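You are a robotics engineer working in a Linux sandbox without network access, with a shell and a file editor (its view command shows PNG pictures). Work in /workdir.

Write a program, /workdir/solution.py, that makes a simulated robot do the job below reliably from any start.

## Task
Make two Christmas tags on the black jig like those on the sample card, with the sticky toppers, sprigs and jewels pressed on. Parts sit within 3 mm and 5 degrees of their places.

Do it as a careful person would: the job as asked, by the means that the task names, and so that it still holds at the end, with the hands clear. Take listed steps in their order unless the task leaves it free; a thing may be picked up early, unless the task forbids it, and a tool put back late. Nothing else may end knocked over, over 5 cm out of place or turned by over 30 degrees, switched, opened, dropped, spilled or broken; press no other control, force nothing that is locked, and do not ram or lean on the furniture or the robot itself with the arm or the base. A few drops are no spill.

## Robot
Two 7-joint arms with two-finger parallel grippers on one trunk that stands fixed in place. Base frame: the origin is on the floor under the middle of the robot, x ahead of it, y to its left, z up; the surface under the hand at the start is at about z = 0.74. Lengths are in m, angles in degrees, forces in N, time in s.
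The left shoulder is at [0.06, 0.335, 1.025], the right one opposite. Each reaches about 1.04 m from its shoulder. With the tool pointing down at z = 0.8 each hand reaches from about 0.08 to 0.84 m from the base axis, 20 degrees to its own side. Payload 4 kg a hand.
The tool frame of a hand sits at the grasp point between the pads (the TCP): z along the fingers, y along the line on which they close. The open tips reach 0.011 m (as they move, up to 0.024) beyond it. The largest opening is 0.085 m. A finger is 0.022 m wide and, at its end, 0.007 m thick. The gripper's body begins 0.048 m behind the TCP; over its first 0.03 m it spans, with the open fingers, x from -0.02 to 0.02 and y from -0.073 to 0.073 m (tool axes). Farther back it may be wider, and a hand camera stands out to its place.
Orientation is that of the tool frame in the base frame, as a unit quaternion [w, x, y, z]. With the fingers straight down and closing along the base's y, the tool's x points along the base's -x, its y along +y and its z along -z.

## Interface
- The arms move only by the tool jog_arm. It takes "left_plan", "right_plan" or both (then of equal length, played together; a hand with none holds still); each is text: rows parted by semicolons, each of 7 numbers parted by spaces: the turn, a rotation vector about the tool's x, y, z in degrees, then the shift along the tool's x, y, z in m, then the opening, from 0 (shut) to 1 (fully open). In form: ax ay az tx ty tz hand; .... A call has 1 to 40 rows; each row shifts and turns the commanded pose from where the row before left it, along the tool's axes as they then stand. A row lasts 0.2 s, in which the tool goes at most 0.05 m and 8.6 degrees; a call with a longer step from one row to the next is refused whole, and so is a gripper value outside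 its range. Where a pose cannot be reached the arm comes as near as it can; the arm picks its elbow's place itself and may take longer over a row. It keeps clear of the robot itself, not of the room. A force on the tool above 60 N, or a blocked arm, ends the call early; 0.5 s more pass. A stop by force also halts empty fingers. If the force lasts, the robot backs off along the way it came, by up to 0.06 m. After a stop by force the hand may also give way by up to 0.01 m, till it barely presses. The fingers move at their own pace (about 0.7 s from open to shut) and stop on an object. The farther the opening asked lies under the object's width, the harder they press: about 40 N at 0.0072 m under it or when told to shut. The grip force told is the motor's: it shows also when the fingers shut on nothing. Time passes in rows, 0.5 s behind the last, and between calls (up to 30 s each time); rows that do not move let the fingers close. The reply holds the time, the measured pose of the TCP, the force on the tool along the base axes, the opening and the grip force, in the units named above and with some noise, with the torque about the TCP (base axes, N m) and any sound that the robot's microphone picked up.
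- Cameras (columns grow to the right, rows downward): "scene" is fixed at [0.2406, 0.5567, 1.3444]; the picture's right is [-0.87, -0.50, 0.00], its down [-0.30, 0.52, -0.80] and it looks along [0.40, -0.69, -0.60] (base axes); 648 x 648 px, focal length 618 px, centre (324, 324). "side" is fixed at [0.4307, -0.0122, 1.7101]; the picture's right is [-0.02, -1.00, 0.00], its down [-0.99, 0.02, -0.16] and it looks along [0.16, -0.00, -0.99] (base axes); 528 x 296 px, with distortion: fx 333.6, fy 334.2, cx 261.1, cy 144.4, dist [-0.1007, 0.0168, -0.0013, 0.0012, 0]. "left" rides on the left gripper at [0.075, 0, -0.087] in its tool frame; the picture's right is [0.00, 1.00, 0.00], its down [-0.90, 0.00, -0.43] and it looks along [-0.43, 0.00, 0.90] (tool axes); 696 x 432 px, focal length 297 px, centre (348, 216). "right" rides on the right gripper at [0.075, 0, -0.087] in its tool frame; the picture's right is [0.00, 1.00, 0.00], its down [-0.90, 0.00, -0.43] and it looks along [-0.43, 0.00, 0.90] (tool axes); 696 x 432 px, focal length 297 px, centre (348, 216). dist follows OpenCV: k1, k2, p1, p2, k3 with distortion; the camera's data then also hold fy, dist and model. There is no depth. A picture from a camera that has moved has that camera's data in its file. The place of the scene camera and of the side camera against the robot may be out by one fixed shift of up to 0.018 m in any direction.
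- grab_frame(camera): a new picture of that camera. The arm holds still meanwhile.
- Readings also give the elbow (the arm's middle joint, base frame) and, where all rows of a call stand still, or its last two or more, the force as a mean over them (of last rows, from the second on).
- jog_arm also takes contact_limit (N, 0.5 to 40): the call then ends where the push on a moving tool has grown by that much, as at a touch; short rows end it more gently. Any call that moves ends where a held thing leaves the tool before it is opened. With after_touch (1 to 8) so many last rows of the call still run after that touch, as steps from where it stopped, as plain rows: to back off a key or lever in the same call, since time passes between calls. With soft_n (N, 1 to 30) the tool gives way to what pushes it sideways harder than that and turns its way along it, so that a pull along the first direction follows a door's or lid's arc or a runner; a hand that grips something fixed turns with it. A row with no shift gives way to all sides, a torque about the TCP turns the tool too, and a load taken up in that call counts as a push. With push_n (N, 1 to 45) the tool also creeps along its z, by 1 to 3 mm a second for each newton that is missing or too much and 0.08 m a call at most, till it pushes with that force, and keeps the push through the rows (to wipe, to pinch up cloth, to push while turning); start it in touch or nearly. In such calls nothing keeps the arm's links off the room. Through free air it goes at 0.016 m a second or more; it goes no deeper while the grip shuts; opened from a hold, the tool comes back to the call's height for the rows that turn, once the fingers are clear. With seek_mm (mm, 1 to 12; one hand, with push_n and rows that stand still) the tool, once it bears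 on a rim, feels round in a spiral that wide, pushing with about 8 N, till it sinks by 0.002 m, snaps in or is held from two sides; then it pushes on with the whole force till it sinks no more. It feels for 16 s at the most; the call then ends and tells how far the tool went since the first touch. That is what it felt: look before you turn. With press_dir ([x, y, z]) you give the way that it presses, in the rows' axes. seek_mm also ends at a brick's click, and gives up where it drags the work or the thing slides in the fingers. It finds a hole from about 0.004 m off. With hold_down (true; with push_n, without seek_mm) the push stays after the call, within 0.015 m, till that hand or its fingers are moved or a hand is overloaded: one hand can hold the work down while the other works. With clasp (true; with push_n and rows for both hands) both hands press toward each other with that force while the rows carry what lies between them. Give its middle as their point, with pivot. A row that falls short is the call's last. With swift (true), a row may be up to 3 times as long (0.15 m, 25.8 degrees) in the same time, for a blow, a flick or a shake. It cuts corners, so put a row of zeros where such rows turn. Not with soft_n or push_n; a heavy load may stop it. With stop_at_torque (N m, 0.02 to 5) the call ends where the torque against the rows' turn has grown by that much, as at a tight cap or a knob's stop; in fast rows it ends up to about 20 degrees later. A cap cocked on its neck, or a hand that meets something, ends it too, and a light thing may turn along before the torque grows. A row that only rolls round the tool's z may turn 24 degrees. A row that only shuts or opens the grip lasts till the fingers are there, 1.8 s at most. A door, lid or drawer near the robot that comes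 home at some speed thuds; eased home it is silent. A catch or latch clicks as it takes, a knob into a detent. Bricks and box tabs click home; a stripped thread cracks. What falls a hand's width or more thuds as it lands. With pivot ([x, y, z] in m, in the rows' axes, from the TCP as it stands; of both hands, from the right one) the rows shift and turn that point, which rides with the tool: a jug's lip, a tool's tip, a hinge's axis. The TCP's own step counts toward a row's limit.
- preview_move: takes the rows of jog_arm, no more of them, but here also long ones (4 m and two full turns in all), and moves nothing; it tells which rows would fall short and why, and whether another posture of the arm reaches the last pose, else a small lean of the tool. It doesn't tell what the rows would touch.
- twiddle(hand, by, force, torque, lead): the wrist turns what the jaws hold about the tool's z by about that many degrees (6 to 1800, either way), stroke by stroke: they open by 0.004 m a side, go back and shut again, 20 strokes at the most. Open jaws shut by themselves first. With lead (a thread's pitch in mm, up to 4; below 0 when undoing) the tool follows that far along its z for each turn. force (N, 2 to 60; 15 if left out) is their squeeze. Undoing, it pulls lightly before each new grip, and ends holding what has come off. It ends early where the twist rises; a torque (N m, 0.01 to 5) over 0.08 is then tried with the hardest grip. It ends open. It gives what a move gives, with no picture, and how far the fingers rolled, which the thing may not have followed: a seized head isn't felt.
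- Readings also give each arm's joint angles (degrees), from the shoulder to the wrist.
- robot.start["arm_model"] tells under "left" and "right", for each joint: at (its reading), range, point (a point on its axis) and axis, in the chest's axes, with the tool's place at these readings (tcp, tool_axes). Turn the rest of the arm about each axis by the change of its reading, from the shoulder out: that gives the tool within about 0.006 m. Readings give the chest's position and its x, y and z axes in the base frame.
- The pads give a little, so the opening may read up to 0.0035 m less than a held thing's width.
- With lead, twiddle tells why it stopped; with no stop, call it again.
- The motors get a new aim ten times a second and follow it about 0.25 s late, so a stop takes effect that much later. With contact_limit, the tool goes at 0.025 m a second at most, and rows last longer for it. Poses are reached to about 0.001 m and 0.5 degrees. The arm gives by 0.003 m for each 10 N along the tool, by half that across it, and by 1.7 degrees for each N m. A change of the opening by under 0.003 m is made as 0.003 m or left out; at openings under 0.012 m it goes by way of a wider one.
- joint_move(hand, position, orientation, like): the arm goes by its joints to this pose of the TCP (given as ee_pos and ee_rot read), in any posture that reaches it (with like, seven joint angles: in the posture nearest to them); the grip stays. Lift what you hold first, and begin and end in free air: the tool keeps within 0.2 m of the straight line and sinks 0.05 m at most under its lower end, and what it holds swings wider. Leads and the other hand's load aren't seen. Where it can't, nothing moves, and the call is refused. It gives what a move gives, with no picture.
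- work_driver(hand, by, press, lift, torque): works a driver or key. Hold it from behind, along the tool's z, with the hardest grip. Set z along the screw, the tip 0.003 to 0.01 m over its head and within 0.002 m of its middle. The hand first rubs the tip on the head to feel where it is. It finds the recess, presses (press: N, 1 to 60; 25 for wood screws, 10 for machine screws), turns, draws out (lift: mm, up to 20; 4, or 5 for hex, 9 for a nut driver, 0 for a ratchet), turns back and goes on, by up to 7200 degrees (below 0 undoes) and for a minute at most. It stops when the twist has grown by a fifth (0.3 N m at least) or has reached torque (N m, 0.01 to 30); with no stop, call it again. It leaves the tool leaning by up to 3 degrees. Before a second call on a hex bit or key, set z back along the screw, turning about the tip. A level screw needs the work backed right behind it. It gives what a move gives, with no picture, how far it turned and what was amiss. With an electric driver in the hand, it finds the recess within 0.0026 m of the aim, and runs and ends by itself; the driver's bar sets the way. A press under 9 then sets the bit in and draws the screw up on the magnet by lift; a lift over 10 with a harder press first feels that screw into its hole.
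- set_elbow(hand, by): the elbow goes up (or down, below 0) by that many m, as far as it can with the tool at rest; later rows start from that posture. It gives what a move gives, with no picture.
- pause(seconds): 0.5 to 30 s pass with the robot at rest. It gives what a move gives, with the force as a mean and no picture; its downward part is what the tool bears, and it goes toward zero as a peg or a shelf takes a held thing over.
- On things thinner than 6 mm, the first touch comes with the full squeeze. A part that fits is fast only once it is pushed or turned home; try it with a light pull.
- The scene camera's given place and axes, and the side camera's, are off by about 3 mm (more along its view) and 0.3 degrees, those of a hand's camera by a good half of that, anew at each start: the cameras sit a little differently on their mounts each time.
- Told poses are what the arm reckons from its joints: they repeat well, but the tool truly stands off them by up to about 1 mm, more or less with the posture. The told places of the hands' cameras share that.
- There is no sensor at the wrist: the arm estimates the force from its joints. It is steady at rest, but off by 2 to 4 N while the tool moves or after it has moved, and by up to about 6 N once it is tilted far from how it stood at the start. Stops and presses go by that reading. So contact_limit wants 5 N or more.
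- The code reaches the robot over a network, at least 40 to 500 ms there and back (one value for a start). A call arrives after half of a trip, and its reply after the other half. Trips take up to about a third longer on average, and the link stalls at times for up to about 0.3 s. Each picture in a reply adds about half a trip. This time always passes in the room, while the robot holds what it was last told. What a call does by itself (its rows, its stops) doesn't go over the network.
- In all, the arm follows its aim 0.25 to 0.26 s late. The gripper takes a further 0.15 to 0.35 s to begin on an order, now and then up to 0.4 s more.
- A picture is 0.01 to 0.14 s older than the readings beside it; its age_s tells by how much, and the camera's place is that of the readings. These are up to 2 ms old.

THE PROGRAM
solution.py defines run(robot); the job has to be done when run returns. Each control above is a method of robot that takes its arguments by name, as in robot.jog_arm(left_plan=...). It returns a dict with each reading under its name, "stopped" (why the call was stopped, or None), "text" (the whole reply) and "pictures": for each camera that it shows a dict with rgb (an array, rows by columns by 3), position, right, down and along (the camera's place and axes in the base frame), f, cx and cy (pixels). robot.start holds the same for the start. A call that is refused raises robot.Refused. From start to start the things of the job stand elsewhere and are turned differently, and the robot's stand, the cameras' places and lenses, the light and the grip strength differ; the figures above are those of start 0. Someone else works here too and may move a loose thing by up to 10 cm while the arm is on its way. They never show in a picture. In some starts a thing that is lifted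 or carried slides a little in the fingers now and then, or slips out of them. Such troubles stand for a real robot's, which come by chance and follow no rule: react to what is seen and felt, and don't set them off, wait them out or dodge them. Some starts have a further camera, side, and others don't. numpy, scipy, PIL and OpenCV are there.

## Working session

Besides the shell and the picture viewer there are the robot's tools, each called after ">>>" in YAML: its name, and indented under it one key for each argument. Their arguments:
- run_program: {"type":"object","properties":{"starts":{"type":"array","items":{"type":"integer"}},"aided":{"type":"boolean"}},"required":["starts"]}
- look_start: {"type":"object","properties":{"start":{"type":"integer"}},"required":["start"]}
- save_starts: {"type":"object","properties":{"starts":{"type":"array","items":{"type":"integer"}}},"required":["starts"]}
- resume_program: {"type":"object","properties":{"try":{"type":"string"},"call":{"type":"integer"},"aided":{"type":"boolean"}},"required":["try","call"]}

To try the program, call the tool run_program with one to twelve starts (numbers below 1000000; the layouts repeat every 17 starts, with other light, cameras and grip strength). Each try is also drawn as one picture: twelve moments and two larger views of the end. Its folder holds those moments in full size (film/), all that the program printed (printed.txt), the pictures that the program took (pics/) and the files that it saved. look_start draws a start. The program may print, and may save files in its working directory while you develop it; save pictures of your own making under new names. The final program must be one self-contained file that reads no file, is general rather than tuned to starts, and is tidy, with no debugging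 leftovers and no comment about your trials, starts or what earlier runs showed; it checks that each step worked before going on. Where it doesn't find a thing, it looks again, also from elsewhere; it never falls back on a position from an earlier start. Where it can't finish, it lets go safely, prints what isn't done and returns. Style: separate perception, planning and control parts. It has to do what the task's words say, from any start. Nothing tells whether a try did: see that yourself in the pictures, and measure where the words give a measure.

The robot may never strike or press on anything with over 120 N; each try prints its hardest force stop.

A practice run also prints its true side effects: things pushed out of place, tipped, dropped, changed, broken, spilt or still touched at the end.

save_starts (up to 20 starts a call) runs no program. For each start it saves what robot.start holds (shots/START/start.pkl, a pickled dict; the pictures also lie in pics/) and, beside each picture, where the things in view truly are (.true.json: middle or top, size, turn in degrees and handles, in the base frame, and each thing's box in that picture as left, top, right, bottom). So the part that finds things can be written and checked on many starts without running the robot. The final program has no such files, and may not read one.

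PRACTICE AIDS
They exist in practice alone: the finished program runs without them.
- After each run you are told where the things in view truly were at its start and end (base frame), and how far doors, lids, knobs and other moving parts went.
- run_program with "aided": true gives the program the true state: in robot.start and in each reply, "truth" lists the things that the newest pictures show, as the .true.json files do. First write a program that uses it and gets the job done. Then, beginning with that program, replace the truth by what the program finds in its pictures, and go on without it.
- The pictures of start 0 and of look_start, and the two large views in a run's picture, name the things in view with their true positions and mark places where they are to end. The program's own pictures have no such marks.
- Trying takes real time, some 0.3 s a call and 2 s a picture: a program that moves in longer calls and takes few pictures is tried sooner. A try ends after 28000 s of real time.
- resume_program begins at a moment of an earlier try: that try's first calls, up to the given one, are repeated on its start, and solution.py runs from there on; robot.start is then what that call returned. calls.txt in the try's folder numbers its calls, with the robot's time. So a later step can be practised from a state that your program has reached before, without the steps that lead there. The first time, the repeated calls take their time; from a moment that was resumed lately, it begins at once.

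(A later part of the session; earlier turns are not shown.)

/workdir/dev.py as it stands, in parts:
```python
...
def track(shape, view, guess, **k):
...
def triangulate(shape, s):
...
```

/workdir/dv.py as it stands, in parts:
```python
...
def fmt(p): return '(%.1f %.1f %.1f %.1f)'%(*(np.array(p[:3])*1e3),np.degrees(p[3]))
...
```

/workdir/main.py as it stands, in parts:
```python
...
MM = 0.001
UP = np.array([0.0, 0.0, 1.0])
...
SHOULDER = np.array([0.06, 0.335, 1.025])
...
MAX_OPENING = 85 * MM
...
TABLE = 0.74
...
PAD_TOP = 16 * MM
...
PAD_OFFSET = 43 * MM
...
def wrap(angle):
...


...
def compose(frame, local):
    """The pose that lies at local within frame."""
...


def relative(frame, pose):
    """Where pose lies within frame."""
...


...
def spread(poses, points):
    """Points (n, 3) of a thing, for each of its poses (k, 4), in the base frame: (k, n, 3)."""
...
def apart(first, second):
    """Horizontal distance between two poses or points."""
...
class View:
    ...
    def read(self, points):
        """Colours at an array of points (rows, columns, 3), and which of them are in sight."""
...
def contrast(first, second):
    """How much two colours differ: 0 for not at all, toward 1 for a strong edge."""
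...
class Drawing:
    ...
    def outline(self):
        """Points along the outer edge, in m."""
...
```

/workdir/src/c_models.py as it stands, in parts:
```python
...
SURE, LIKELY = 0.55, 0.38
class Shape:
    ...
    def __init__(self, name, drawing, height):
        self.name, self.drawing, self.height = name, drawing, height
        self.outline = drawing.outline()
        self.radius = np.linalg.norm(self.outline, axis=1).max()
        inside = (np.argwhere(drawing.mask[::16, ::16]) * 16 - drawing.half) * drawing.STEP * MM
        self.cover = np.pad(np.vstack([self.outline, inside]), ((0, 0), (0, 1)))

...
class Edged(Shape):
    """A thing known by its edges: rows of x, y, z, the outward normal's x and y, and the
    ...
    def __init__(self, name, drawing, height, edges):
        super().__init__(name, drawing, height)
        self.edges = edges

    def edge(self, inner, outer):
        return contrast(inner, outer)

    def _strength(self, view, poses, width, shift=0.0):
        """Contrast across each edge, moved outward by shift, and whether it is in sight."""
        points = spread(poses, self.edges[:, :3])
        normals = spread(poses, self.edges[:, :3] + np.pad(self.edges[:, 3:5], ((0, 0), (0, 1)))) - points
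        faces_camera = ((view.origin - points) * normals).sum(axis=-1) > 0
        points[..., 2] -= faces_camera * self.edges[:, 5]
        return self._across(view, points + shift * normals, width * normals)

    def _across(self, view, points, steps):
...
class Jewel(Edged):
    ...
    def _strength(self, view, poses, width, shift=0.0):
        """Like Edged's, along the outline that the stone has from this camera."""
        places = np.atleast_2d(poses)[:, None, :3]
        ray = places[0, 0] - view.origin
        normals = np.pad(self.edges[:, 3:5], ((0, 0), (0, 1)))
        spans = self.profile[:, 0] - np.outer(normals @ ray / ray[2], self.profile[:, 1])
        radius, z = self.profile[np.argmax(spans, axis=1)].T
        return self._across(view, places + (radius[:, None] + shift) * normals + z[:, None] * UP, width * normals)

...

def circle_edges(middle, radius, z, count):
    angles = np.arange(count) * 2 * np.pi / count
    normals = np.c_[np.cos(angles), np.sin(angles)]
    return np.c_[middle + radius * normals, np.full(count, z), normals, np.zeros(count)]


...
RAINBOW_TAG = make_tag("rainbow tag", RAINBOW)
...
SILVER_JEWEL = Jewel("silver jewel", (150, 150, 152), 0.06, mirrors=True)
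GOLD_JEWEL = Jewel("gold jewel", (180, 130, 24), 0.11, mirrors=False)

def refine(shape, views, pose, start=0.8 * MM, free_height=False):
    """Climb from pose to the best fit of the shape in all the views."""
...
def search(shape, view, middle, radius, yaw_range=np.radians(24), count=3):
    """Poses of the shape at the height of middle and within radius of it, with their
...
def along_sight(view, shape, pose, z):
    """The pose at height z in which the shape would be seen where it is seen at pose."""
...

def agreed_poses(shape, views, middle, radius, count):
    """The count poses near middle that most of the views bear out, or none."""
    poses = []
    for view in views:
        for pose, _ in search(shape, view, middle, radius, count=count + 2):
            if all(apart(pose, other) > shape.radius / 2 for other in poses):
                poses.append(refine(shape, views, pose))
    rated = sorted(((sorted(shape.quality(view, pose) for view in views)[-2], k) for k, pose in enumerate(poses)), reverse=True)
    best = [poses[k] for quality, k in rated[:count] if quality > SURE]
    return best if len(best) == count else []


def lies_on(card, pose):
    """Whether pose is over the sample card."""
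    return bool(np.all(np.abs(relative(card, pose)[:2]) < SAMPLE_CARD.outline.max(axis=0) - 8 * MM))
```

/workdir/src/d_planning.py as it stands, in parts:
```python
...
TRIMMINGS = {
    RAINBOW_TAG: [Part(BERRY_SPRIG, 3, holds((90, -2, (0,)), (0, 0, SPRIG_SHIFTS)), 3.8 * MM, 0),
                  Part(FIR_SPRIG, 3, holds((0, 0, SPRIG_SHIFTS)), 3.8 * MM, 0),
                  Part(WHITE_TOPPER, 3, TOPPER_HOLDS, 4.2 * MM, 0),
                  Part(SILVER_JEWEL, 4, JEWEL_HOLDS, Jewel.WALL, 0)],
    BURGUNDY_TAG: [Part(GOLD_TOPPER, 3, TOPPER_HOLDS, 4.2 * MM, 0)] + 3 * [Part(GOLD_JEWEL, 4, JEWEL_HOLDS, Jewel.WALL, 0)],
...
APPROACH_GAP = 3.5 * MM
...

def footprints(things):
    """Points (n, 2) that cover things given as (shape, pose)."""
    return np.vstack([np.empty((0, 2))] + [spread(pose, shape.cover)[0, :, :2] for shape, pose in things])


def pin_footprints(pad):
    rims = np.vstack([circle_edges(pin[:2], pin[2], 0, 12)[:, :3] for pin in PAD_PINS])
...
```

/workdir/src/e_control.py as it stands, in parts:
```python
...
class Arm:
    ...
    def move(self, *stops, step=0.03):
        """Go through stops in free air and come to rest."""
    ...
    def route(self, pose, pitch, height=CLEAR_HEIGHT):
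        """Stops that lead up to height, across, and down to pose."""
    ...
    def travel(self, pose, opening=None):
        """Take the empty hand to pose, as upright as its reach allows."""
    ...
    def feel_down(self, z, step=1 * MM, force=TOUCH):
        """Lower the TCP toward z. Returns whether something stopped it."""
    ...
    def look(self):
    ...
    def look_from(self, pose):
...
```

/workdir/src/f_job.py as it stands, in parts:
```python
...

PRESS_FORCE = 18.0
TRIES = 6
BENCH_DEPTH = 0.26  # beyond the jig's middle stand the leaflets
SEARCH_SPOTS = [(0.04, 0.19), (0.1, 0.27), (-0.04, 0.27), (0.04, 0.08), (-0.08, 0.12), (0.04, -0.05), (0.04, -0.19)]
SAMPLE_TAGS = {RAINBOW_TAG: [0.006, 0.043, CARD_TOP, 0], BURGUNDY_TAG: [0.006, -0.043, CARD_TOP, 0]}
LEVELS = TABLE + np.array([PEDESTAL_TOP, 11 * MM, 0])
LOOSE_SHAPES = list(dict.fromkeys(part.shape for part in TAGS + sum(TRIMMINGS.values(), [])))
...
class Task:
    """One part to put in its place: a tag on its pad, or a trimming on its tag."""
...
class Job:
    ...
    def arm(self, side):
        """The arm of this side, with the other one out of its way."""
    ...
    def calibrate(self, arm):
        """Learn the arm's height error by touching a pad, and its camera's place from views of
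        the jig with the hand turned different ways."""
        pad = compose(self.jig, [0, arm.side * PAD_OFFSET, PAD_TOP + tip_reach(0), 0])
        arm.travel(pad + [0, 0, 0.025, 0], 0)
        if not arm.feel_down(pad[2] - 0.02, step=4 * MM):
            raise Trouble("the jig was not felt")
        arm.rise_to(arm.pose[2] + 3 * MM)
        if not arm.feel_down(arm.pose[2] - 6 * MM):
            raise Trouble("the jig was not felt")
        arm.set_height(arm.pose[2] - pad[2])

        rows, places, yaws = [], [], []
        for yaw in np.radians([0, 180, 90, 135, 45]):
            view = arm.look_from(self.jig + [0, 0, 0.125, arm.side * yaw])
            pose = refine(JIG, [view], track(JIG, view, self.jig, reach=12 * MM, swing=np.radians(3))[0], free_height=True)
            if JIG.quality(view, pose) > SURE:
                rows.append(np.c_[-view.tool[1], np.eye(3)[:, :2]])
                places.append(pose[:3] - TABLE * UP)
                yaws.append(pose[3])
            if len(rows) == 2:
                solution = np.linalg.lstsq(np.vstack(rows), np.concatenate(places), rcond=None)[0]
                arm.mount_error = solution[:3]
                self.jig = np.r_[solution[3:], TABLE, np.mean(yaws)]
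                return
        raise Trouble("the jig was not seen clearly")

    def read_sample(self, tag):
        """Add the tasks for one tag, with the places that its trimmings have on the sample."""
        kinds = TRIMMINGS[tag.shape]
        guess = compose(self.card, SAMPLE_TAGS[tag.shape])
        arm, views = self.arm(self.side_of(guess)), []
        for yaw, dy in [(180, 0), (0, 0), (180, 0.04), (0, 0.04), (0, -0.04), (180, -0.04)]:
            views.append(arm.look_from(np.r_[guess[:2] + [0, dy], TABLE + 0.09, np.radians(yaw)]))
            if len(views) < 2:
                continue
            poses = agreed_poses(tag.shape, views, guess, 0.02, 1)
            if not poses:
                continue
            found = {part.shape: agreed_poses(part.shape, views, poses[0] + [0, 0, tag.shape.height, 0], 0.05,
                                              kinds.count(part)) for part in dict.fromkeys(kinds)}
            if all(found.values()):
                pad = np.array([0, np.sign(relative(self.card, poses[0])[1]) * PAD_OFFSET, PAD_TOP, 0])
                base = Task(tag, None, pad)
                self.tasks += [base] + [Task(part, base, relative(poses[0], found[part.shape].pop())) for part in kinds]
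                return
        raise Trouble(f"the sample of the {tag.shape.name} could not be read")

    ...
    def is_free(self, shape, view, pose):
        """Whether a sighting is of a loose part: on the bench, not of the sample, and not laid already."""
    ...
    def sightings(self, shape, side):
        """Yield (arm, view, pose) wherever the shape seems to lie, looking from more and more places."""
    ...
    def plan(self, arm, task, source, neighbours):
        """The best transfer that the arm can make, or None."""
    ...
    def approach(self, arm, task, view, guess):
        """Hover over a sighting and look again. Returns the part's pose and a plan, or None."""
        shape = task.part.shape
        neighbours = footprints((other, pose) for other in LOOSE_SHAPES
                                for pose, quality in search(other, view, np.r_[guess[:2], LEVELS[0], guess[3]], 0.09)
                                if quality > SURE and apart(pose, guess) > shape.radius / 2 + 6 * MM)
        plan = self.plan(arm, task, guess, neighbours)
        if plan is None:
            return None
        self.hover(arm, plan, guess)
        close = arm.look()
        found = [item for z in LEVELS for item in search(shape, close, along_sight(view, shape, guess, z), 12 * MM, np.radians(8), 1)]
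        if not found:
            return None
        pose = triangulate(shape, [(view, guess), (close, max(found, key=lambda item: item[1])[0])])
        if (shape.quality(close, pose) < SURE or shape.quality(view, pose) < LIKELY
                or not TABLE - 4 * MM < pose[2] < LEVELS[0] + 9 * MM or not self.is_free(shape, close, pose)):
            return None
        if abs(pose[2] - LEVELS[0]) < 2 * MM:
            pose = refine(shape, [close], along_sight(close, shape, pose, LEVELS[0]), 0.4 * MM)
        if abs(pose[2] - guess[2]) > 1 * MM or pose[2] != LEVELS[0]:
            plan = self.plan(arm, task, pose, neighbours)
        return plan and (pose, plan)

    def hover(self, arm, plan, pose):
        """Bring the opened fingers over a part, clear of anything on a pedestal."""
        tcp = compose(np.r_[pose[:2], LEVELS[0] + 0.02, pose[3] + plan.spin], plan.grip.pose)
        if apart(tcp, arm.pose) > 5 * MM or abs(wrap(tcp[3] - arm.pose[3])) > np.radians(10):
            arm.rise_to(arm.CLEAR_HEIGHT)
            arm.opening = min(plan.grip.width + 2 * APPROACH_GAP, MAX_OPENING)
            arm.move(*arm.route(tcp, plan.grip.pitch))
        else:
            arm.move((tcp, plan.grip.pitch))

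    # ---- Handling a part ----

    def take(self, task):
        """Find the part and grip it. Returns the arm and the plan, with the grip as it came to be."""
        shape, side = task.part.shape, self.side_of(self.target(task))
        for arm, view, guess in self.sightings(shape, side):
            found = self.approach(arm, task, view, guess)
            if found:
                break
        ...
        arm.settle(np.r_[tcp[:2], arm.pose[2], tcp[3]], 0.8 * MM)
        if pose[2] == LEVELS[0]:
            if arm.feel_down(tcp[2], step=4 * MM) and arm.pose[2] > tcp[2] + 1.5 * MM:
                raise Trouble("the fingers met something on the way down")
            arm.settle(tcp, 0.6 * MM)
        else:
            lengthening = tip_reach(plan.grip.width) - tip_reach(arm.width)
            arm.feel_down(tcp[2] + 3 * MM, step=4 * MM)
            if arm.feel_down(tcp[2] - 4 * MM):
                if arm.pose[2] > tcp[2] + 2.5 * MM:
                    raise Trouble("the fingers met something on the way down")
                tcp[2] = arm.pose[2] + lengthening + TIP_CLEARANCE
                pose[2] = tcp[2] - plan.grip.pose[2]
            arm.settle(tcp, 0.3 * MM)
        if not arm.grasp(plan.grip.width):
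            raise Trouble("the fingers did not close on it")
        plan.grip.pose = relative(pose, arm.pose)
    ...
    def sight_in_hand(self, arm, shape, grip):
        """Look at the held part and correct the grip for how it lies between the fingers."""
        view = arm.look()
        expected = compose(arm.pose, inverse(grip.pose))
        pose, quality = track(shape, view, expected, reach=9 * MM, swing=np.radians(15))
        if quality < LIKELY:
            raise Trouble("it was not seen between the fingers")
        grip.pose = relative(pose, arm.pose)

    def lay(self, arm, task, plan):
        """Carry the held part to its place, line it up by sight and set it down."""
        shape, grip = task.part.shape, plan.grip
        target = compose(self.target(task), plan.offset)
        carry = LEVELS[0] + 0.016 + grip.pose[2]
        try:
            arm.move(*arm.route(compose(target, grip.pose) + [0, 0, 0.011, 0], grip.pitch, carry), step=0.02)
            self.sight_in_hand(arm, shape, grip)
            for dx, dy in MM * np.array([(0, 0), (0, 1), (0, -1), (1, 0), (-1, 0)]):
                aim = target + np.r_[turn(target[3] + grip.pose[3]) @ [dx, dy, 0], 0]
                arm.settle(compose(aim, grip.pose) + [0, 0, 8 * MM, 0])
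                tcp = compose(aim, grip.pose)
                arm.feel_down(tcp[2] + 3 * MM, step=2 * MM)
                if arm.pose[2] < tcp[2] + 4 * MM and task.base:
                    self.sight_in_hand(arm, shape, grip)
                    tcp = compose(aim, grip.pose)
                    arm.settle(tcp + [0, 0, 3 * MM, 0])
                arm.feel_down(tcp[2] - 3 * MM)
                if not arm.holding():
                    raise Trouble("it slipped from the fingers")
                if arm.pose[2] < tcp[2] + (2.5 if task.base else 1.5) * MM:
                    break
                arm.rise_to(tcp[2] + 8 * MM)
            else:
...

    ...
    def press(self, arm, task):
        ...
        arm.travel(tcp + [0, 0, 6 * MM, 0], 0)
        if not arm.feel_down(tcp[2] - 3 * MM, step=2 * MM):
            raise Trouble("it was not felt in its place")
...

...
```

```bash
cd /workdir && python3 - <<'E'
import re
def sub(path, old, new, count=1):
    s=open(path).read()
    assert s.count(old)>=1, (path, old)
    open(path,'w').write(s.replace(old,new,count))
C='src/c_models.py'; F='src/f_job.py'; D='src/d_planning.py'; E='src/e_control.py'

sub(C,'''        self.name, self.drawing, self.height = name, drawing, height
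''','''        self.name, self.drawing, self.height = name, drawing, height
        self.in_hand = self  # how it looks between the fingers
''')
sub(C,'''def circle_edges(middle''','''class HeldMirror(Jewel):
    """A mirroring stone between the black fingers: it is dark but for its flat top."""
    least_seen = 0.8

    def edge(self, inner, outer):
        return contrast(inner, outer) * (outer.sum(axis=-1) > inner.sum(axis=-1))

    def _strength(self, view, poses, width, shift=0.0):
        """Contrast across the far side of its outline and the near side of its top."""
        places, normals = np.atleast_2d(poses)[:, None, :3], self.normals
        ray = places[0, 0] - view.origin
        away = normals @ ray / np.hypot(ray[0], ray[1])
        rim, rim_seen = super()._strength(view, poses, width, shift)
        top, top_seen = self._across(view, places + (self.PROFILE[-1, 0] + shift) * normals + self.HEIGHT * UP,
                                     -width * normals)
        return np.where(away > 0.6, rim, top), np.where(away > 0.6, rim_seen, top_seen)

    def quality(self, view, pose):
        return Edged.quality(self, view, pose)


def circle_edges(middle''')
sub(C,'''        self.edges = edges

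''','''        self.edges = edges
        self.normals = np.pad(edges[:, 3:5], ((0, 0), (0, 1)))

''')
sub(C,'''spread(poses, self.edges[:, :3] + np.pad(self.edges[:, 3:5], ((0, 0), (0, 1)))) - points''','''spread(poses, self.edges[:, :3] + self.normals) - points''')
sub(C,'''        places = np.atleast_2d(poses)[:, None, :3]
        ray = places[0, 0] - view.origin
        normals = np.pad(self.edges[:, 3:5], ((0, 0), (0, 1)))
''','''        places, normals = np.atleast_2d(poses)[:, None, :3], self.normals
        ray = places[0, 0] - view.origin
''')
sub(C,'''GOLD_JEWEL = ''','''SILVER_JEWEL.in_hand = HeldMirror("silver jewel", (150, 150, 152), 0.06, mirrors=True)
GOLD_JEWEL = ''')
s=open(C).read()
a=s.index('def agreed_poses'); b=s.index('def lies_on')
s=s[:a]+'''def agreed_poses(shape, views, middle, radius, count, allowed=lambda pose: True):
    """The count allowed poses near middle that the views bear out best, or none."""
    poses = []
    for view in views:
        for pose, _ in search(shape, view, middle, radius, count=count + shape.symmetry):
            if allowed(pose) and all(apart(pose, other) > shape.radius / 2 for other in poses):
                poses.append(refine(shape, views, pose))
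    ratings = [sorted(shape.quality(view, pose) for view in views)[-2] for pose in poses]
    best = [poses[k] for k in np.argsort(ratings)[::-1][:count] if ratings[k] > LIKELY]
    return best if len(best) == count else []


def footprints(things):
    """Points (n, 2) that cover things given as (shape, pose)."""
    return np.vstack([np.empty((0, 2))] + [spread(pose, shape.cover)[0, :, :2] for shape, pose in things])


def read_trimmings(tag, shapes, views, guess):
    """The pose of a finished tag and the poses of its trimmings, in the order of shapes; or None."""
    poses = agreed_poses(tag, views, guess, 0.02, 1)
    if not poses:
        return None
    base, found = poses[0], []

    def is_bare(pose):
        return (np.all(np.abs(relative(base, pose)[:2]) < tag.outline.max(axis=0) - 4 * MM)
                and np.all(np.linalg.norm(footprints(found) - pose[:2], axis=1) > 4 * MM))

    for shape in dict.fromkeys(shapes):
        poses = agreed_poses(shape, views, base + [0, 0, tag.height, 0], 0.05, shapes.count(shape), is_bare)
        if not poses:
            return None
        found += [(shape, pose) for pose in poses]
    return base, [pose for _, pose in found]


'''+s[b:]
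open(C,'w').write(s)
sub(D,'''def footprints(things):
    """Points (n, 2) that cover things given as (shape, pose)."""
    return np.vstack([np.empty((0, 2))] + [spread(pose, shape.cover)[0, :, :2] for shape, pose in things])


''','')
sub(F,'''            if len(views) < 2:
                continue
            poses = agreed_poses(tag.shape, views, guess, 0.02, 1)
            if not poses:
                continue
            found = {part.shape: agreed_poses(part.shape, views, poses[0] + [0, 0, tag.shape.height, 0], 0.05,
                                              kinds.count(part)) for part in dict.fromkeys(kinds)}
            if all(found.values()):
                pad = np.array([0, np.sign(relative(self.card, poses[0])[1]) * PAD_OFFSET, PAD_TOP, 0])
                base = Task(tag, None, pad)
                self.tasks += [base] + [Task(part, base, relative(poses[0], found[part.shape].pop())) for part in kinds]
                return
''','''            found = len(views) > 2 and read_trimmings(tag.shape, [part.shape for part in kinds], views, guess)
            if found:
                sample, poses = found
                base = Task(tag, None, np.array([0, np.sign(relative(self.card, sample)[1]) * PAD_OFFSET, PAD_TOP, 0]))
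                self.tasks += [base] + [Task(part, base, relative(sample, pose)) for part, pose in zip(kinds, poses)]
                return
''')
sub(F,'''        for yaw, dy in [(180, 0), (0, 0), (180, 0.04), (0, 0.04), (0, -0.04), (180, -0.04)]:
            views.append(arm.look_from(np.r_[guess[:2] + [0, dy], TABLE + 0.09, np.radians(yaw)]))
''','''        for yaw, dx, dy, z in SAMPLE_STATIONS:
            views.append(arm.look_from(np.r_[guess[:2] + [dx, dy], TABLE + z, np.radians(yaw)]))
''')
sub(F,'''LEVELS = ''','''SAMPLE_STATIONS = [(180, 0, 0, 0.09), (0, 0.03, 0, 0.06), (0, 0, 0, 0.09), (180, 0, 0.04, 0.09), (0, 0, 0.04, 0.07),
                   (0, 0, -0.04, 0.07), (180, 0, -0.04, 0.09)]
LEVELS = ''')
sub(F,'arm.feel_down(arm.pose[2] - 6 * MM)','arm.feel_down(arm.pose[2] - 3 * MM - OVERSHOOT)')
sub(F,'PRESS_FORCE = 18.0\n','PRESS_FORCE = 18.0\nOVERSHOOT = 6 * MM  # how far past a surface the hand aims so as to feel it\n')
sub(F,'if arm.feel_down(tcp[2] - 4 * MM):','if arm.feel_down(tcp[2] - 2 * MM - OVERSHOOT):')
sub(F,'''                arm.feel_down(tcp[2] - 3 * MM)
''','''                arm.feel_down(tcp[2] - OVERSHOOT)
''')
sub(F,'arm.feel_down(tcp[2] - 3 * MM, step=2 * MM)','arm.feel_down(tcp[2] - OVERSHOOT, step=2 * MM)')
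sub(F,'track(shape, view, expected, reach=9 * MM','track(shape.in_hand, view, expected, reach=7 * MM')
s=open(F).read()
a=s.index('        self.hover(arm, plan, guess)'); b=s.index('        if abs(pose[2] - LEVELS[0]) < 2 * MM')
s=s[:a]+'''        sightings = []
        for go_there in (self.stand_aside, self.hover):
            go_there(arm, plan, guess)
            close = arm.look()
            starts = np.vstack([along_sight(view, shape, guess, z) for z in LEVELS])
            found = [item for start in starts for item in search(shape, close, start, 10 * MM, np.radians(8), 1)]
            pose, quality = max(found, key=lambda item: item[1], default=(None, 0))
            if quality < LIKELY:
                return None
            sightings.append((close, pose))
        pose = triangulate(shape, sightings)
        qualities = [shape.quality(seen, pose) for seen, _ in sightings]
        if (max(qualities) < SURE or min(qualities) < LIKELY
                or not TABLE - 4 * MM < pose[2] < LEVELS[0] + 9 * MM or not self.is_free(shape, close, pose)):
            return None
'''+s[b:]
a=s.index('    def hover('); b=s.index('    # ---- Handling')
s=s[:a]+'''    def stand_aside(self, arm, plan, pose):
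        """Go to where the part is seen from another angle than from right over it."""
        tcp = compose(np.r_[pose[:2], LEVELS[0] + 0.04, pose[3] + plan.spin], plan.grip.pose)
        ways = [compose(tcp, [0, dy, 0, 0]) for dy in (-0.055, 0.055)]
        arm.travel(min(ways, key=lambda way: apart(way, SHOULDER * [1, arm.side, 1])), MAX_OPENING)

    def hover(self, arm, plan, pose):
        """Bring the opened fingers over a part, clear of anything on a pedestal."""
        tcp = compose(np.r_[pose[:2], LEVELS[0] + 0.02, pose[3] + plan.spin], plan.grip.pose)
        arm.opening = min(plan.grip.width + 2 * APPROACH_GAP, MAX_OPENING)
        if apart(tcp, arm.pose) > 5 * MM or abs(wrap(tcp[3] - arm.pose[3])) > np.radians(10):
            arm.move(*arm.route(tcp, plan.grip.pitch, tcp[2] + 0.02))
        else:
            arm.move((tcp, plan.grip.pitch))

'''+s[b:]
open(F,'w').write(s)
sub(F,'abs(pose[2] - LEVELS[0]) < 2 * MM','abs(pose[2] - LEVELS[0]) < 2.5 * MM')
E
./build.sh dev.py; cat > tmp/c4.py <<'E'
from dv import *
V=[view('008',n) for n in (9,10,11)]
card=np.array([.7364,-.023,.74,0])
import time; t=time.time()
b,P=read_trimmings(RAINBOW_TAG,[p.shape for p in TRIMMINGS[RAINBOW_TAG]],V,compose(card,SAMPLE_TAGS[RAINBOW_TAG]))
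print([fmt(relative(b,p)) for p in P],time.time()-t)
for n,g in ((61,(.6066,.0103,.769)),(68,None)):
    v=view('008',n)
    tr=[t for t in v.d['truth'] if 'silver' in t['name']][0]; g=np.r_[tr['centre'][:2],tr['foot_top_z'][0],0]
    for dy in (0,.003,-.003):
        p,q=track(SILVER_JEWEL.in_hand,v,g+[0,dy,0,0],reach=.007); print(n,fmt(g),fmt(p),q)
E
./py tmp/c4.py
```

```text
['(-40.8 8.3 2.0 -0.0)', '(30.5 3.2 2.0 8.0)', '(-4.3 -0.0 2.0 -0.1)', '(-31.4 -17.9 2.0 0.0)'] 4.400619268417358
61 (606.0 10.0 769.0 0.0) (606.4 10.3 769.0 0.0) 0.8688524590163934
61 (606.0 10.0 769.0 0.0) (606.4 10.3 769.0 0.0) 0.8688524590163934
61 (606.0 10.0 769.0 0.0) (606.4 10.3 769.0 0.0) 0.8688524590163934
68 (607.0 11.0 770.0 0.0) (607.4 11.3 770.0 0.0) 0.9354838709677419
68 (607.0 11.0 770.0 0.0) (607.4 11.3 770.0 0.0) 0.9354838709677419
68 (607.0 11.0 770.0 0.0) (607.4 11.3 770.0 0.0) 0.9354838709677419
```

>>> run_program:
  starts: [1,2,3,4]
  aided: true

```text
start 1: the program ran to its end; ended at 679 s after 403 calls; force stops 0; side effects: none; picture: runs/009_start1/film.png
truly, at the start (base frame, m): thick rainbow tag middle [0.689, 0.242, 0.763], turned -90.0 degrees; white joy topper middle [0.539, 0.209, 0.765], turned -90.0 degrees; fir sprig middle [0.724, 0.171, 0.765], turned -90.0 degrees; berry sprig middle [0.669, 0.17, 0.765], turned -90.0 degrees; silver jewel middle [0.614, 0.169, 0.765], turned -90.0 degrees; thick burgundy tag middle [0.719, -0.196, 0.763], turned -81.0 degrees; gold joy topper middle [0.565, -0.188, 0.765], turned -81.0 degrees; gold jewel middle [0.741, -0.118, 0.765], turned -81.0 degrees; gold jewel middle [0.687, -0.127, 0.765], turned -81.0 degrees; gold jewel middle [0.633, -0.136, 0.765], turned -81.0 degrees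; rainbow trimmings board middle [0.624, 0.209, 0.751], turned -90.0 degrees; burgundy trimmings board middle [0.649, -0.174, 0.751], turned -81.0 degrees; letter s block middle [0.595, -0.29, 0.752], turned -85.0 degrees; red album page middle [0.609, 0.38, 0.757], turned -90.0 degrees; letter r block middle [0.595, -0.355, 0.752], turned -88.0 degrees; letter x block middle [0.675, -0.29, 0.752], turned -93.0 degrees
truly, at the end (base frame, m): thick rainbow tag middle [0.624, 0.068, 0.757], turned -90.0 degrees; white joy topper middle [0.62, 0.067, 0.76], turned -90.0 degrees; fir sprig middle [0.655, 0.072, 0.761], turned -82.0 degrees; berry sprig middle [0.581, 0.079, 0.76], turned -94.0 degrees; silver jewel middle [0.591, 0.05, 0.761], turned 18.0 degrees; thick burgundy tag middle [0.625, -0.019, 0.757], turned -90.0 degrees; gold joy topper middle [0.622, -0.019, 0.761], turned -91.0 degrees; gold jewel middle [0.658, -0.004, 0.761], turned -88.0 degrees; gold jewel middle [0.596, -0.035, 0.761], turned -91.0 degrees; gold jewel middle [0.584, -0.012, 0.761], turned -89.0 degrees; letter r block middle [0.595, -0.355, 0.752], turned -88.0 degrees; red album page middle [0.609, 0.38, 0.757], turned -90.0 degrees; letter s block middle [0.595, -0.29, 0.752], turned -85.0 degrees; red wedge middle [0.675, -0.355, 0.75], turned -90.0 degrees; type holder middle [0.655, -0.48, 0.748], turned -90.0 degrees; gold album cover middle [0.695, 0.38, 0.757], turned -90.0 degrees
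.4)', 'grip', '(1.2 -1.6 24.7 126.0)', 'pitch 0 spin 252', 'off', '(-0.6 -0.4 0.0 0.0)') TRUE [0.614, 0.169] z0 0.762 yaw 0.0 tilt 0
      touch at 782.6 (to 769.4) (665.4 420.2 782.6 18.3) [0.6, 0.1, 2.0]
      touch at 782.6 (to 758.4) (665.3 420.1 782.6 18.3) [0.4, -0.9, 1.8]
silver jewel on the rainbow tag: the fingers met something on the way down
      tri (656.0 423.9 749.8 0.4) q ['0.23', '0.00']
   approach v77 (660.0 414.9 762.0 0.4) -> None TRUE [0.614, 0.169] z0 0.762 yaw 0.0 tilt 0
      tri (650.7 421.2 741.4 0.4) q ['0.44', '0.31']
   approach v79 (644.5 414.8 762.0 0.4) -> None TRUE [0.614, 0.169] z0 0.762 yaw 0.0 tilt 0
   approach v80 (727.7 415.0 762.0 0.4) -> None TRUE [0.614, 0.169] z0 0.762 yaw 0.0 tilt 0
   approach v81 (809.1 413.7 762.0 0.4) -> None TRUE [0.614, 0.169] z0 0.762 yaw 0.0 tilt 0
      tri (756.0 421.5 740.7 0.4) q ['0.42', '0.44']
   approach v83 (744.1 415.5 762.0 0.4) -> None TRUE [0.614, 0.169] z0 0.762 yaw 0.0 tilt 0
      tri (652.3 340.4 738.3 0.4) q ['0.45', '0.36']
   approach v85 (645.0 340.5 762.0 0.4) -> None TRUE [0.614, 0.169] z0 0.762 yaw 0.0 tilt 0
   approach v86 (820.0 346.2 740.0 0.4) -> None TRUE [0.614, 0.169] z0 0.762 yaw 0.0 tilt 0
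      tri (614.4 170.2 760.7 0.4) q ['0.58', '0.72']
   approach v89 (614.2 170.3 762.0 0.4) -> ('(613.8 170.0 762.0 0.4)', 'grip', '(1.2 -1.6 24.7 126.0)', 'pitch 0 spin 252', 'off', '(-0.6 -0.4 0.0 0.0)') TRUE [0.614, 0.169] z0 0.762 yaw 0.0 tilt 0
   grasp True want 11.9 got 11.5 force 16.7 at (612.5 169.9 786.8 18.4) j [-1.7, 56.5, -35.1, 76.1, 34.2, 57.9, 122.2]
      track v90 silver jewel rel (0.0 0.0 0.0 0.0) abs (591.8 52.1 769.8 0.2) q 0.84 TRUE [0.591, 0.052] z0 0.77 yaw 108.0 tilt 0
      track v91 silver jewel rel (3.3 -6.3 0.0 0.0) abs (595.6 45.2 761.1 0.2) q 0.63 TRUE [0.592, 0.051] z0 0.761 yaw 108.0 tilt 0
      touch at 786.6 (to 776.8) (589.8 55.7 786.6 126.2) [3.3, -2.3, 1.9]
      track v92 silver jewel rel (-3.2 5.8 0.0 0.0) abs (588.5 56.4 761.0 0.2) q 0.87 TRUE [0.588, 0.056] z0 0.761 yaw 108.0 tilt 0
      touch at 782.5 (to 776.8) (592.4 49.7 782.5 126.3) [0.3, 0.8, 0.6]
      track v93 rainbow tag rel (-0.6 0.7 0.0 -0.2) abs (624.1 69.6 756.0 0.1) q 0.98 TRUE [0.624, 0.069] z0 0.756 yaw 0.0 tilt 0
      track v93 silver jewel rel (-2.1 -0.5 0.0 0.0) abs (591.2 51.1 758.0 0.1) q 0.58 TRUE [0.591, 0.05] z0 0.758 yaw 108.0 tilt 0
      touch at 788.4 (to 782.5) (591.4 51.2 788.4 0.2) [-0.3, -0.1, 1.3]
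   push 17.8 N z 787.9
Both tags are made.

start 2: the program ran to its end; ended at 1228 s after 590 calls; force stops 1, the hardest at 60 N; side effects: none; picture: runs/009_start2/film.png
truly, at the start (base frame, m): thick rainbow tag middle [0.664, 0.131, 0.763], turned -98.0 degrees; white joy topper middle [0.511, 0.12, 0.765], turned -98.0 degrees; fir sprig middle [0.688, 0.055, 0.765], turned -98.0 degrees; berry sprig middle [0.633, 0.062, 0.765], turned -98.0 degrees; silver jewel middle [0.579, 0.07, 0.765], turned -98.0 degrees; thick burgundy tag middle [0.717, -0.294, 0.763], turned -89.0 degrees; gold joy topper middle [0.567, -0.263, 0.765], turned -89.0 degrees; gold jewel middle [0.751, -0.221, 0.765], turned -89.0 degrees; gold jewel middle [0.696, -0.222, 0.765], turned -89.0 degrees; gold jewel middle [0.641, -0.222, 0.765], turned -89.0 degrees; burgundy trimmings board middle [0.652, -0.262, 0.751], turned -89.0 degrees; letter s block middle [0.545, -0.39, 0.752], turned -85.0 degrees; red album page middle [0.559, 0.28, 0.757], turned -90.0 degrees; rainbow trimmings board middle [0.595, 0.108, 0.751], turned -98.0 degrees; letter x block middle [0.625, -0.39, 0.752], turned -93.0 degrees; letter r block middle [0.545, -0.455, 0.752], turned -88.0 degrees
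truly, at the end (base frame, m): thick rainbow tag middle [0.574, -0.033, 0.757], turned -90.0 degrees; white joy topper middle [0.571, -0.032, 0.761], turned -90.0 degrees; fir sprig middle [0.605, -0.026, 0.76], turned -82.0 degrees; berry sprig middle [0.533, -0.025, 0.76], turned -91.0 degrees; silver jewel middle [0.543, -0.046, 0.761], turned 89.0 degrees; thick burgundy tag middle [0.576, -0.117, 0.757], turned -90.0 degrees; gold joy topper middle [0.567, -0.263, 0.765], turned -89.0 degrees; gold jewel middle [0.751, -0.221, 0.765], turned -89.0 degrees; gold jewel middle [0.696, -0.222, 0.765], turned -89.0 degrees; gold jewel middle [0.641, -0.222, 0.765], turned -89.0 degrees; letter s block middle [0.545, -0.39, 0.752], turned -85.0 degrees; letter r block middle [0.545, -0.455, 0.752], turned -88.0 degrees; red album page middle [0.559, 0.28, 0.757], turned -91.0 degrees; letter x block middle [0.625, -0.39, 0.752], turned -93.0 degrees; album back middle [0.605, 0.46, 0.751], turned -90.0 degrees; red wedge middle [0.625, -0.455, 0.75], turned -90.0 degrees
 284.6 762.0 -8.7) -> None TRUE [0.543, -0.046] z0 0.758 yaw 179.0 tilt 0
   approach v130 (772.9 279.3 740.0 -8.7) -> None TRUE [0.543, -0.046] z0 0.758 yaw 179.0 tilt 0
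      tri (687.7 320.3 740.1 -8.7) q ['0.34', '0.70']
   approach v133 (678.2 302.7 762.0 -8.7) -> None TRUE [0.543, -0.046] z0 0.758 yaw 179.0 tilt 0
      tri (619.4 320.2 739.0 -8.7) q ['0.39', '0.40']
   approach v135 (612.1 302.8 762.0 -8.7) -> None TRUE [0.543, -0.046] z0 0.758 yaw 179.0 tilt 0
      tri (600.6 240.9 738.6 -8.7) q ['0.44', '0.61']
   approach v137 (594.5 219.3 762.0 -8.7) -> ('(600.6 240.9 738.6 -8.7)', 'grip', '(0.0 0.0 24.7 126.0)', 'pitch 0 spin 252', 'off', '(-0.6 -0.4 0.0 0.0)') TRUE [0.543, -0.046] z0 0.758 yaw 179.0 tilt 0
      touch at 780.0 (to 766.3) (600.6 240.9 780.0 9.5) [-0.5, -1.0, 0.9]
      touch at 780.0 (to 755.3) (600.6 240.8 780.0 9.5) [-0.2, -0.6, 0.6]
silver jewel on the rainbow tag: the fingers met something on the way down
      tri (687.2 320.4 740.6 -8.7) q ['0.34', '0.64']
   approach v140 (677.1 308.0 762.0 -8.7) -> None TRUE [0.543, -0.046] z0 0.758 yaw 179.0 tilt 0
      tri (619.3 320.3 739.5 -8.7) q ['0.39', '0.50']
   approach v142 (610.6 308.3 762.0 -8.7) -> None TRUE [0.543, -0.046] z0 0.758 yaw 179.0 tilt 0
   approach v144 (759.0 284.3 762.0 -8.7) -> None TRUE [0.543, -0.046] z0 0.758 yaw 179.0 tilt 0
   approach v145 (774.7 271.7 740.0 -8.7) -> None TRUE [0.543, -0.046] z0 0.758 yaw 179.0 tilt 0
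   approach v146 (772.8 249.3 740.0 -8.7) -> None TRUE [0.543, -0.046] z0 0.758 yaw 179.0 tilt 0
   approach v147 (772.5 279.2 740.0 -8.7) -> None TRUE [0.543, -0.046] z0 0.758 yaw 179.0 tilt 0
   approach v150 (612.2 302.7 762.0 -8.7) -> None TRUE [0.543, -0.046] z0 0.758 yaw 179.0 tilt 0
   approach v151 (678.5 302.6 762.0 -8.7) -> None TRUE [0.543, -0.046] z0 0.758 yaw 179.0 tilt 0
      tri (600.4 240.8 738.9 -8.7) q ['0.44', '0.57']
   approach v153 (594.5 219.6 762.0 -8.7) -> ('(600.4 240.8 738.9 -8.7)', 'grip', '(0.0 0.0 24.7 126.0)', 'pitch 0 spin 252', 'off', '(-0.6 -0.4 0.0 0.0)') TRUE [0.543, -0.046] z0 0.758 yaw 179.0 tilt 0
      touch at 780.0 (to 766.6) (599.9 240.9 780.0 9.4) [0.2, -0.6, 0.3]
      touch at 780.0 (to 755.6) (600.0 240.9 780.0 9.4) [0.6, -0.7, 0.2]
silver jewel on the rainbow tag: the fingers met something on the way down
Not done: burgundy tag, gold topper on the burgundy tag, gold jewel on the burgundy tag, gold jewel on the burgundy tag, gold jewel on the burgundy tag, silver jewel on the rainbow tag

start 3: the program ran to its end; ended at 1401 s after 739 calls; force stops 0; side effects: none; picture: runs/009_start3/film.png
truly, at the start (base frame, m): thick rainbow tag middle [0.726, 0.254, 0.763], turned -86.0 degrees; white joy topper middle [0.579, 0.211, 0.765], turned -86.0 degrees; fir sprig middle [0.766, 0.184, 0.765], turned -86.0 degrees; berry sprig middle [0.711, 0.18, 0.765], turned -86.0 degrees; silver jewel middle [0.656, 0.176, 0.765], turned -86.0 degrees; thick burgundy tag middle [0.793, -0.191, 0.763], turned -85.0 degrees; gold joy topper middle [0.641, -0.172, 0.765], turned -85.0 degrees; gold jewel middle [0.822, -0.116, 0.765], turned -85.0 degrees; gold jewel middle [0.767, -0.121, 0.765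], turned -85.0 degrees; gold jewel middle [0.712, -0.126, 0.765], turned -85.0 degrees; letter s block middle [0.595, -0.29, 0.752], turned -85.0 degrees; letter x block middle [0.675, -0.29, 0.752], turned -93.0 degrees; letter r block middle [0.595, -0.355, 0.752], turned -88.0 degrees; burgundy trimmings board middle [0.726, -0.164, 0.751], turned -85.0 degrees; red wedge middle [0.675, -0.355, 0.75], turned -90.0 degrees; rainbow trimmings board middle [0.664, 0.217, 0.751], turned -86.0 degrees
truly, at the end (base frame, m): thick rainbow tag middle [0.626, 0.069, 0.757], turned -90.0 degrees; white joy topper middle [0.622, 0.069, 0.761], turned -91.0 degrees; fir sprig middle [0.656, 0.072, 0.761], turned -82.0 degrees; berry sprig middle [0.585, 0.078, 0.76], turned -90.0 degrees; silver jewel middle [0.596, 0.051, 0.761], turned 51.0 degrees; thick burgundy tag middle [0.623, -0.019, 0.761], turned -96.0 degrees; gold joy topper middle [0.623, -0.017, 0.765], turned -97.0 degrees; gold jewel middle [0.593, -0.042, 0.762], turned 18.0 degrees; gold jewel middle [0.607, -0.031, 0.764], turned -90.0 degrees; gold jewel middle [0.611, -0.09, 0.743], turned 93.0 degrees; letter r block middle [0.595, -0.355, 0.752], turned -88.0 degrees; red album page middle [0.609, 0.38, 0.757], turned -90.0 degrees; letter s block middle [0.595, -0.29, 0.752], turned -85.0 degrees; red wedge middle [0.675, -0.355, 0.75], turned -90.0 degrees; type holder middle [0.655, -0.48, 0.748], turned -90.0 degrees; gold album cover middle [0.695, 0.38, 0.757], turned -90.0 degrees
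.042] z0 0.758 yaw 108.0 tilt 6
      touch at 790.7 (to 786.0) (592.4 -41.9 790.7 -5.2) [0.3, 0.3, 0.3]
      touch at 790.0 (to 775.0) (591.4 -41.6 790.0 -5.0) [-0.4, 0.8, 0.3]
gold jewel on the burgundy tag: the fingers met something on the way down
== silver jewel on the rainbow tag (594.5 49.7 758.0 0.1) t 1294.8 cpu 458
      tri (655.9 176.7 761.7 3.7) q ['0.95', '0.88']
   approach v164 (655.9 176.3 762.0 3.7) -> ('(655.5 176.8 762.0 3.7)', 'grip', '(0.0 0.0 24.7 126.0)', 'pitch 0 spin 216', 'off', '(-0.6 -0.4 0.0 0.0)') TRUE [0.656, 0.176] z0 0.762 yaw 4.0 tilt 0
   grasp True want 11.9 got 11.6 force 18.7 at (655.7 176.4 787.0 -14.6) j [-1.6, 61.5, -37.1, 64.9, 36.0, 64.4, 159.0]
      track v165 silver jewel rel (-0.6 -0.1 0.0 0.0) abs (592.9 49.4 768.8 -0.0) q 0.95 TRUE [0.593, 0.05] z0 0.769 yaw 144.0 tilt 0
      track v166 silver jewel rel (0.2 0.2 0.0 0.0) abs (594.0 49.5 761.4 -0.0) q 0.92 TRUE [0.594, 0.05] z0 0.761 yaw 144.0 tilt 0
      touch at 782.3 (to 777.0) (595.6 48.5 782.3 125.7) [-2.3, -1.6, 4.0]
silver jewel on the rainbow tag: the left arm did not get there (None)
      tri (574.1 3.9 742.4 3.7) q ['0.47', '0.47']
   approach v169 (566.1 2.5 762.0 3.7) -> None TRUE [0.596, 0.049] z0 0.758 yaw 143.0 tilt 0
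      tri (594.9 48.5 759.1 3.7) q ['0.81', '0.97']
   approach v171 (595.5 47.5 762.0 3.7) -> ('(594.9 48.5 759.1 3.7)', 'grip', '(0.0 0.0 24.7 135.0)', 'pitch 0 spin 0', 'off', '(-0.5 -0.5 0.0 0.0)') TRUE [0.596, 0.049] z0 0.758 yaw 143.0 tilt 0
      touch at 782.2 (to 775.7) (595.1 49.0 782.2 138.8) [-1.6, -0.6, -3.4]
   grasp True want 11.8 got 11.9 force 19.2 at (595.1 48.4 782.9 138.8) j [26.6, 54.9, -1.9, 68.9, 1.7, 56.2, 12.5]
      track v172 silver jewel rel (-1.1 -0.4 0.0 0.0) abs (592.8 49.1 769.3 0.5) q 0.98 TRUE [0.593, 0.05] z0 0.769 yaw 140.0 tilt 0
      track v173 silver jewel rel (0.4 0.1 0.0 0.0) abs (594.4 49.4 761.8 -0.0) q 0.87 TRUE [0.595, 0.05] z0 0.762 yaw 140.0 tilt 0
      touch at 782.7 (to 776.7) (594.9 49.2 782.7 135.6) [-0.6, 0.8, -3.5]
      track v174 rainbow tag rel (0.5 1.2 0.0 -0.1) abs (625.0 69.4 756.0 0.1) q 0.97 TRUE [0.626, 0.069] z0 0.756 yaw 0.0 tilt 0
      track v174 silver jewel rel (0.8 -0.4 0.0 0.0) abs (595.2 51.0 758.0 0.1) q 0.67 TRUE [0.596, 0.051] z0 0.758 yaw 141.0 tilt 0
      touch at 788.4 (to 782.5) (595.2 51.1 788.4 -0.1) [-1.1, 0.3, -2.8]
   push 17.7 N z 787.9
Not done: gold jewel on the burgundy tag, gold jewel on the burgundy tag, gold jewel on the burgundy tag

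start 4: the program ran to its end; ended at 3518 s after 1527 calls; force stops 0; side effects: joy gold is still touched; picture: runs/009_start4/film.png
truly, at the start (base frame, m): thick rainbow tag middle [0.675, 0.081, 0.763], turned -93.0 degrees; white joy topper middle [0.523, 0.055, 0.765], turned -93.0 degrees; fir sprig middle [0.706, 0.008, 0.765], turned -93.0 degrees; berry sprig middle [0.652, 0.01, 0.765], turned -93.0 degrees; silver jewel middle [0.597, 0.012, 0.765], turned -93.0 degrees; thick burgundy tag middle [0.615, -0.358, 0.763], turned -101.0 degrees; gold joy topper middle [0.475, -0.296, 0.765], turned -101.0 degrees; gold jewel middle [0.664, -0.293, 0.765], turned -101.0 degrees; gold jewel middle [0.61, -0.282, 0.765], turned -101.0 degrees; gold jewel middle [0.556, -0.271, 0.765], turned -101.0 degrees; rainbow trimmings board middle [0.608, 0.051, 0.751], turned -93.0 degrees; red album page middle [0.559, 0.23, 0.757], turned -90.0 degrees; gold album cover middle [0.645, 0.23, 0.757], turned -90.0 degrees; page rest middle [0.645, 0.23, 0.748], turned -90.0 degrees; burgundy trimmings board middle [0.558, -0.313, 0.751], turned -101.0 degrees; letter s block middle [0.545, -0.44, 0.752], turned -85.0 degrees
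truly, at the end (base frame, m): thick rainbow tag middle [0.575, -0.081, 0.757], turned -90.0 degrees; white joy topper middle [0.572, -0.081, 0.76], turned -90.0 degrees; fir sprig middle [0.606, -0.078, 0.761], turned -82.0 degrees; berry sprig middle [0.535, -0.072, 0.761], turned -89.0 degrees; silver jewel middle [0.541, -0.095, 0.761], turned 22.0 degrees; thick burgundy tag middle [0.45, -0.35, 0.98], turned -107.0 degrees; gold joy topper middle [0.446, -0.35, 0.983], turned -107.0 degrees; gold jewel middle [0.664, -0.293, 0.765], turned -101.0 degrees; gold jewel middle [0.61, -0.282, 0.765], turned -101.0 degrees; gold jewel middle [0.556, -0.271, 0.765], turned -101.0 degrees; letter s block middle [0.545, -0.44, 0.752], turned -85.0 degrees; burgundy trimmings board middle [0.558, -0.313, 0.751], turned -101.0 degrees; letter r block middle [0.545, -0.505, 0.752], turned -88.0 degrees; red album page middle [0.56, 0.227, 0.757], turned -90.0 degrees; album back middle [0.605, 0.41, 0.751], turned -90.0 degrees; letter x block middle [0.625, -0.44, 0.752], turned -93.0 degrees
 (602.4 187.0 738.5 -2.7) q ['0.48', '0.65']
   approach v461 (596.2 165.7 762.0 -2.7) -> ('(602.4 187.0 738.5 -2.7)', 'grip', '(0.0 0.0 24.7 126.0)', 'pitch 0 spin 252', 'off', '(-0.6 -0.4 0.0 0.0)') TRUE [0.541, -0.095] z0 0.758 yaw 112.0 tilt 0
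      touch at 780.5 (to 766.2) (602.6 186.8 780.5 15.2) [-1.4, 0.3, 2.9]
      touch at 780.4 (to 755.2) (602.7 186.8 780.4 15.2) [-1.5, 0.7, 3.5]
silver jewel on the rainbow tag: the fingers met something on the way down
      tri (619.6 267.5 740.2 -2.7) q ['0.47', '0.52']
   approach v464 (611.0 256.1 762.0 -2.7) -> None TRUE [0.541, -0.095] z0 0.758 yaw 112.0 tilt 0
      tri (688.1 268.1 741.9 -2.7) q ['0.47', '0.58']
   approach v466 (678.7 256.7 762.0 -2.7) -> ('(688.1 268.1 741.9 -2.7)', 'grip', '(0.0 0.0 24.7 126.0)', 'pitch 0 spin 252', 'off', '(-0.6 -0.4 0.0 0.0)') TRUE [0.541, -0.095] z0 0.758 yaw 112.0 tilt 0
      touch at 780.1 (to 769.6) (688.2 268.4 780.1 15.4) [-1.8, -0.6, 3.8]
      touch at 780.2 (to 758.6) (688.3 268.0 780.2 15.4) [-1.0, -0.8, 2.6]
silver jewel on the rainbow tag: the fingers met something on the way down
      tri (602.4 270.4 756.5 -2.7) q ['0.22', '0.00']
   approach v469 (613.6 261.3 762.0 -2.7) -> None TRUE [0.541, -0.095] z0 0.758 yaw 112.0 tilt 0
      tri (688.3 268.1 738.2 -2.7) q ['0.47', '0.41']
   approach v471 (681.6 262.0 762.0 -2.7) -> None TRUE [0.541, -0.095] z0 0.758 yaw 112.0 tilt 0
      tri (600.9 186.7 740.0 -2.7) q ['0.48', '0.39']
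   approach v473 (599.3 186.9 762.0 -2.7) -> None TRUE [0.541, -0.095] z0 0.758 yaw 112.0 tilt 0
      tri (707.9 234.3 754.3 -2.7) q ['0.45', '0.39']
   approach v475 (708.5 235.7 762.0 -2.7) -> None TRUE [0.541, -0.095] z0 0.758 yaw 112.0 tilt 0
      tri (708.1 206.4 754.2 -2.7) q ['0.36', '0.36']
   approach v477 (708.5 206.7 751.0 -2.7) -> None TRUE [0.541, -0.095] z0 0.758 yaw 112.0 tilt 0
   approach v478 (720.4 280.9 740.0 -2.7) -> None TRUE [0.541, -0.095] z0 0.758 yaw 112.0 tilt 0
      tri (708.9 236.9 754.7 -2.7) q ['0.41', '0.62']
   approach v481 (704.5 224.1 762.0 -2.7) -> ('(708.9 236.9 754.7 -2.7)', 'grip', '(0.0 0.0 24.7 126.0)', 'pitch 0 spin 252', 'off', '(-0.6 -0.4 0.0 0.0)') TRUE [0.541, -0.095] z0 0.758 yaw 112.0 tilt 0
      touch at 782.7 (to 771.4) (708.7 236.7 782.7 15.2) [-1.0, 1.3, 3.3]
silver jewel on the rainbow tag: the fingers met something on the way down
Not done: gold jewel on the burgundy tag, gold jewel on the burgundy tag, gold jewel on the burgundy tag, silver jewel on the rainbow tag
```

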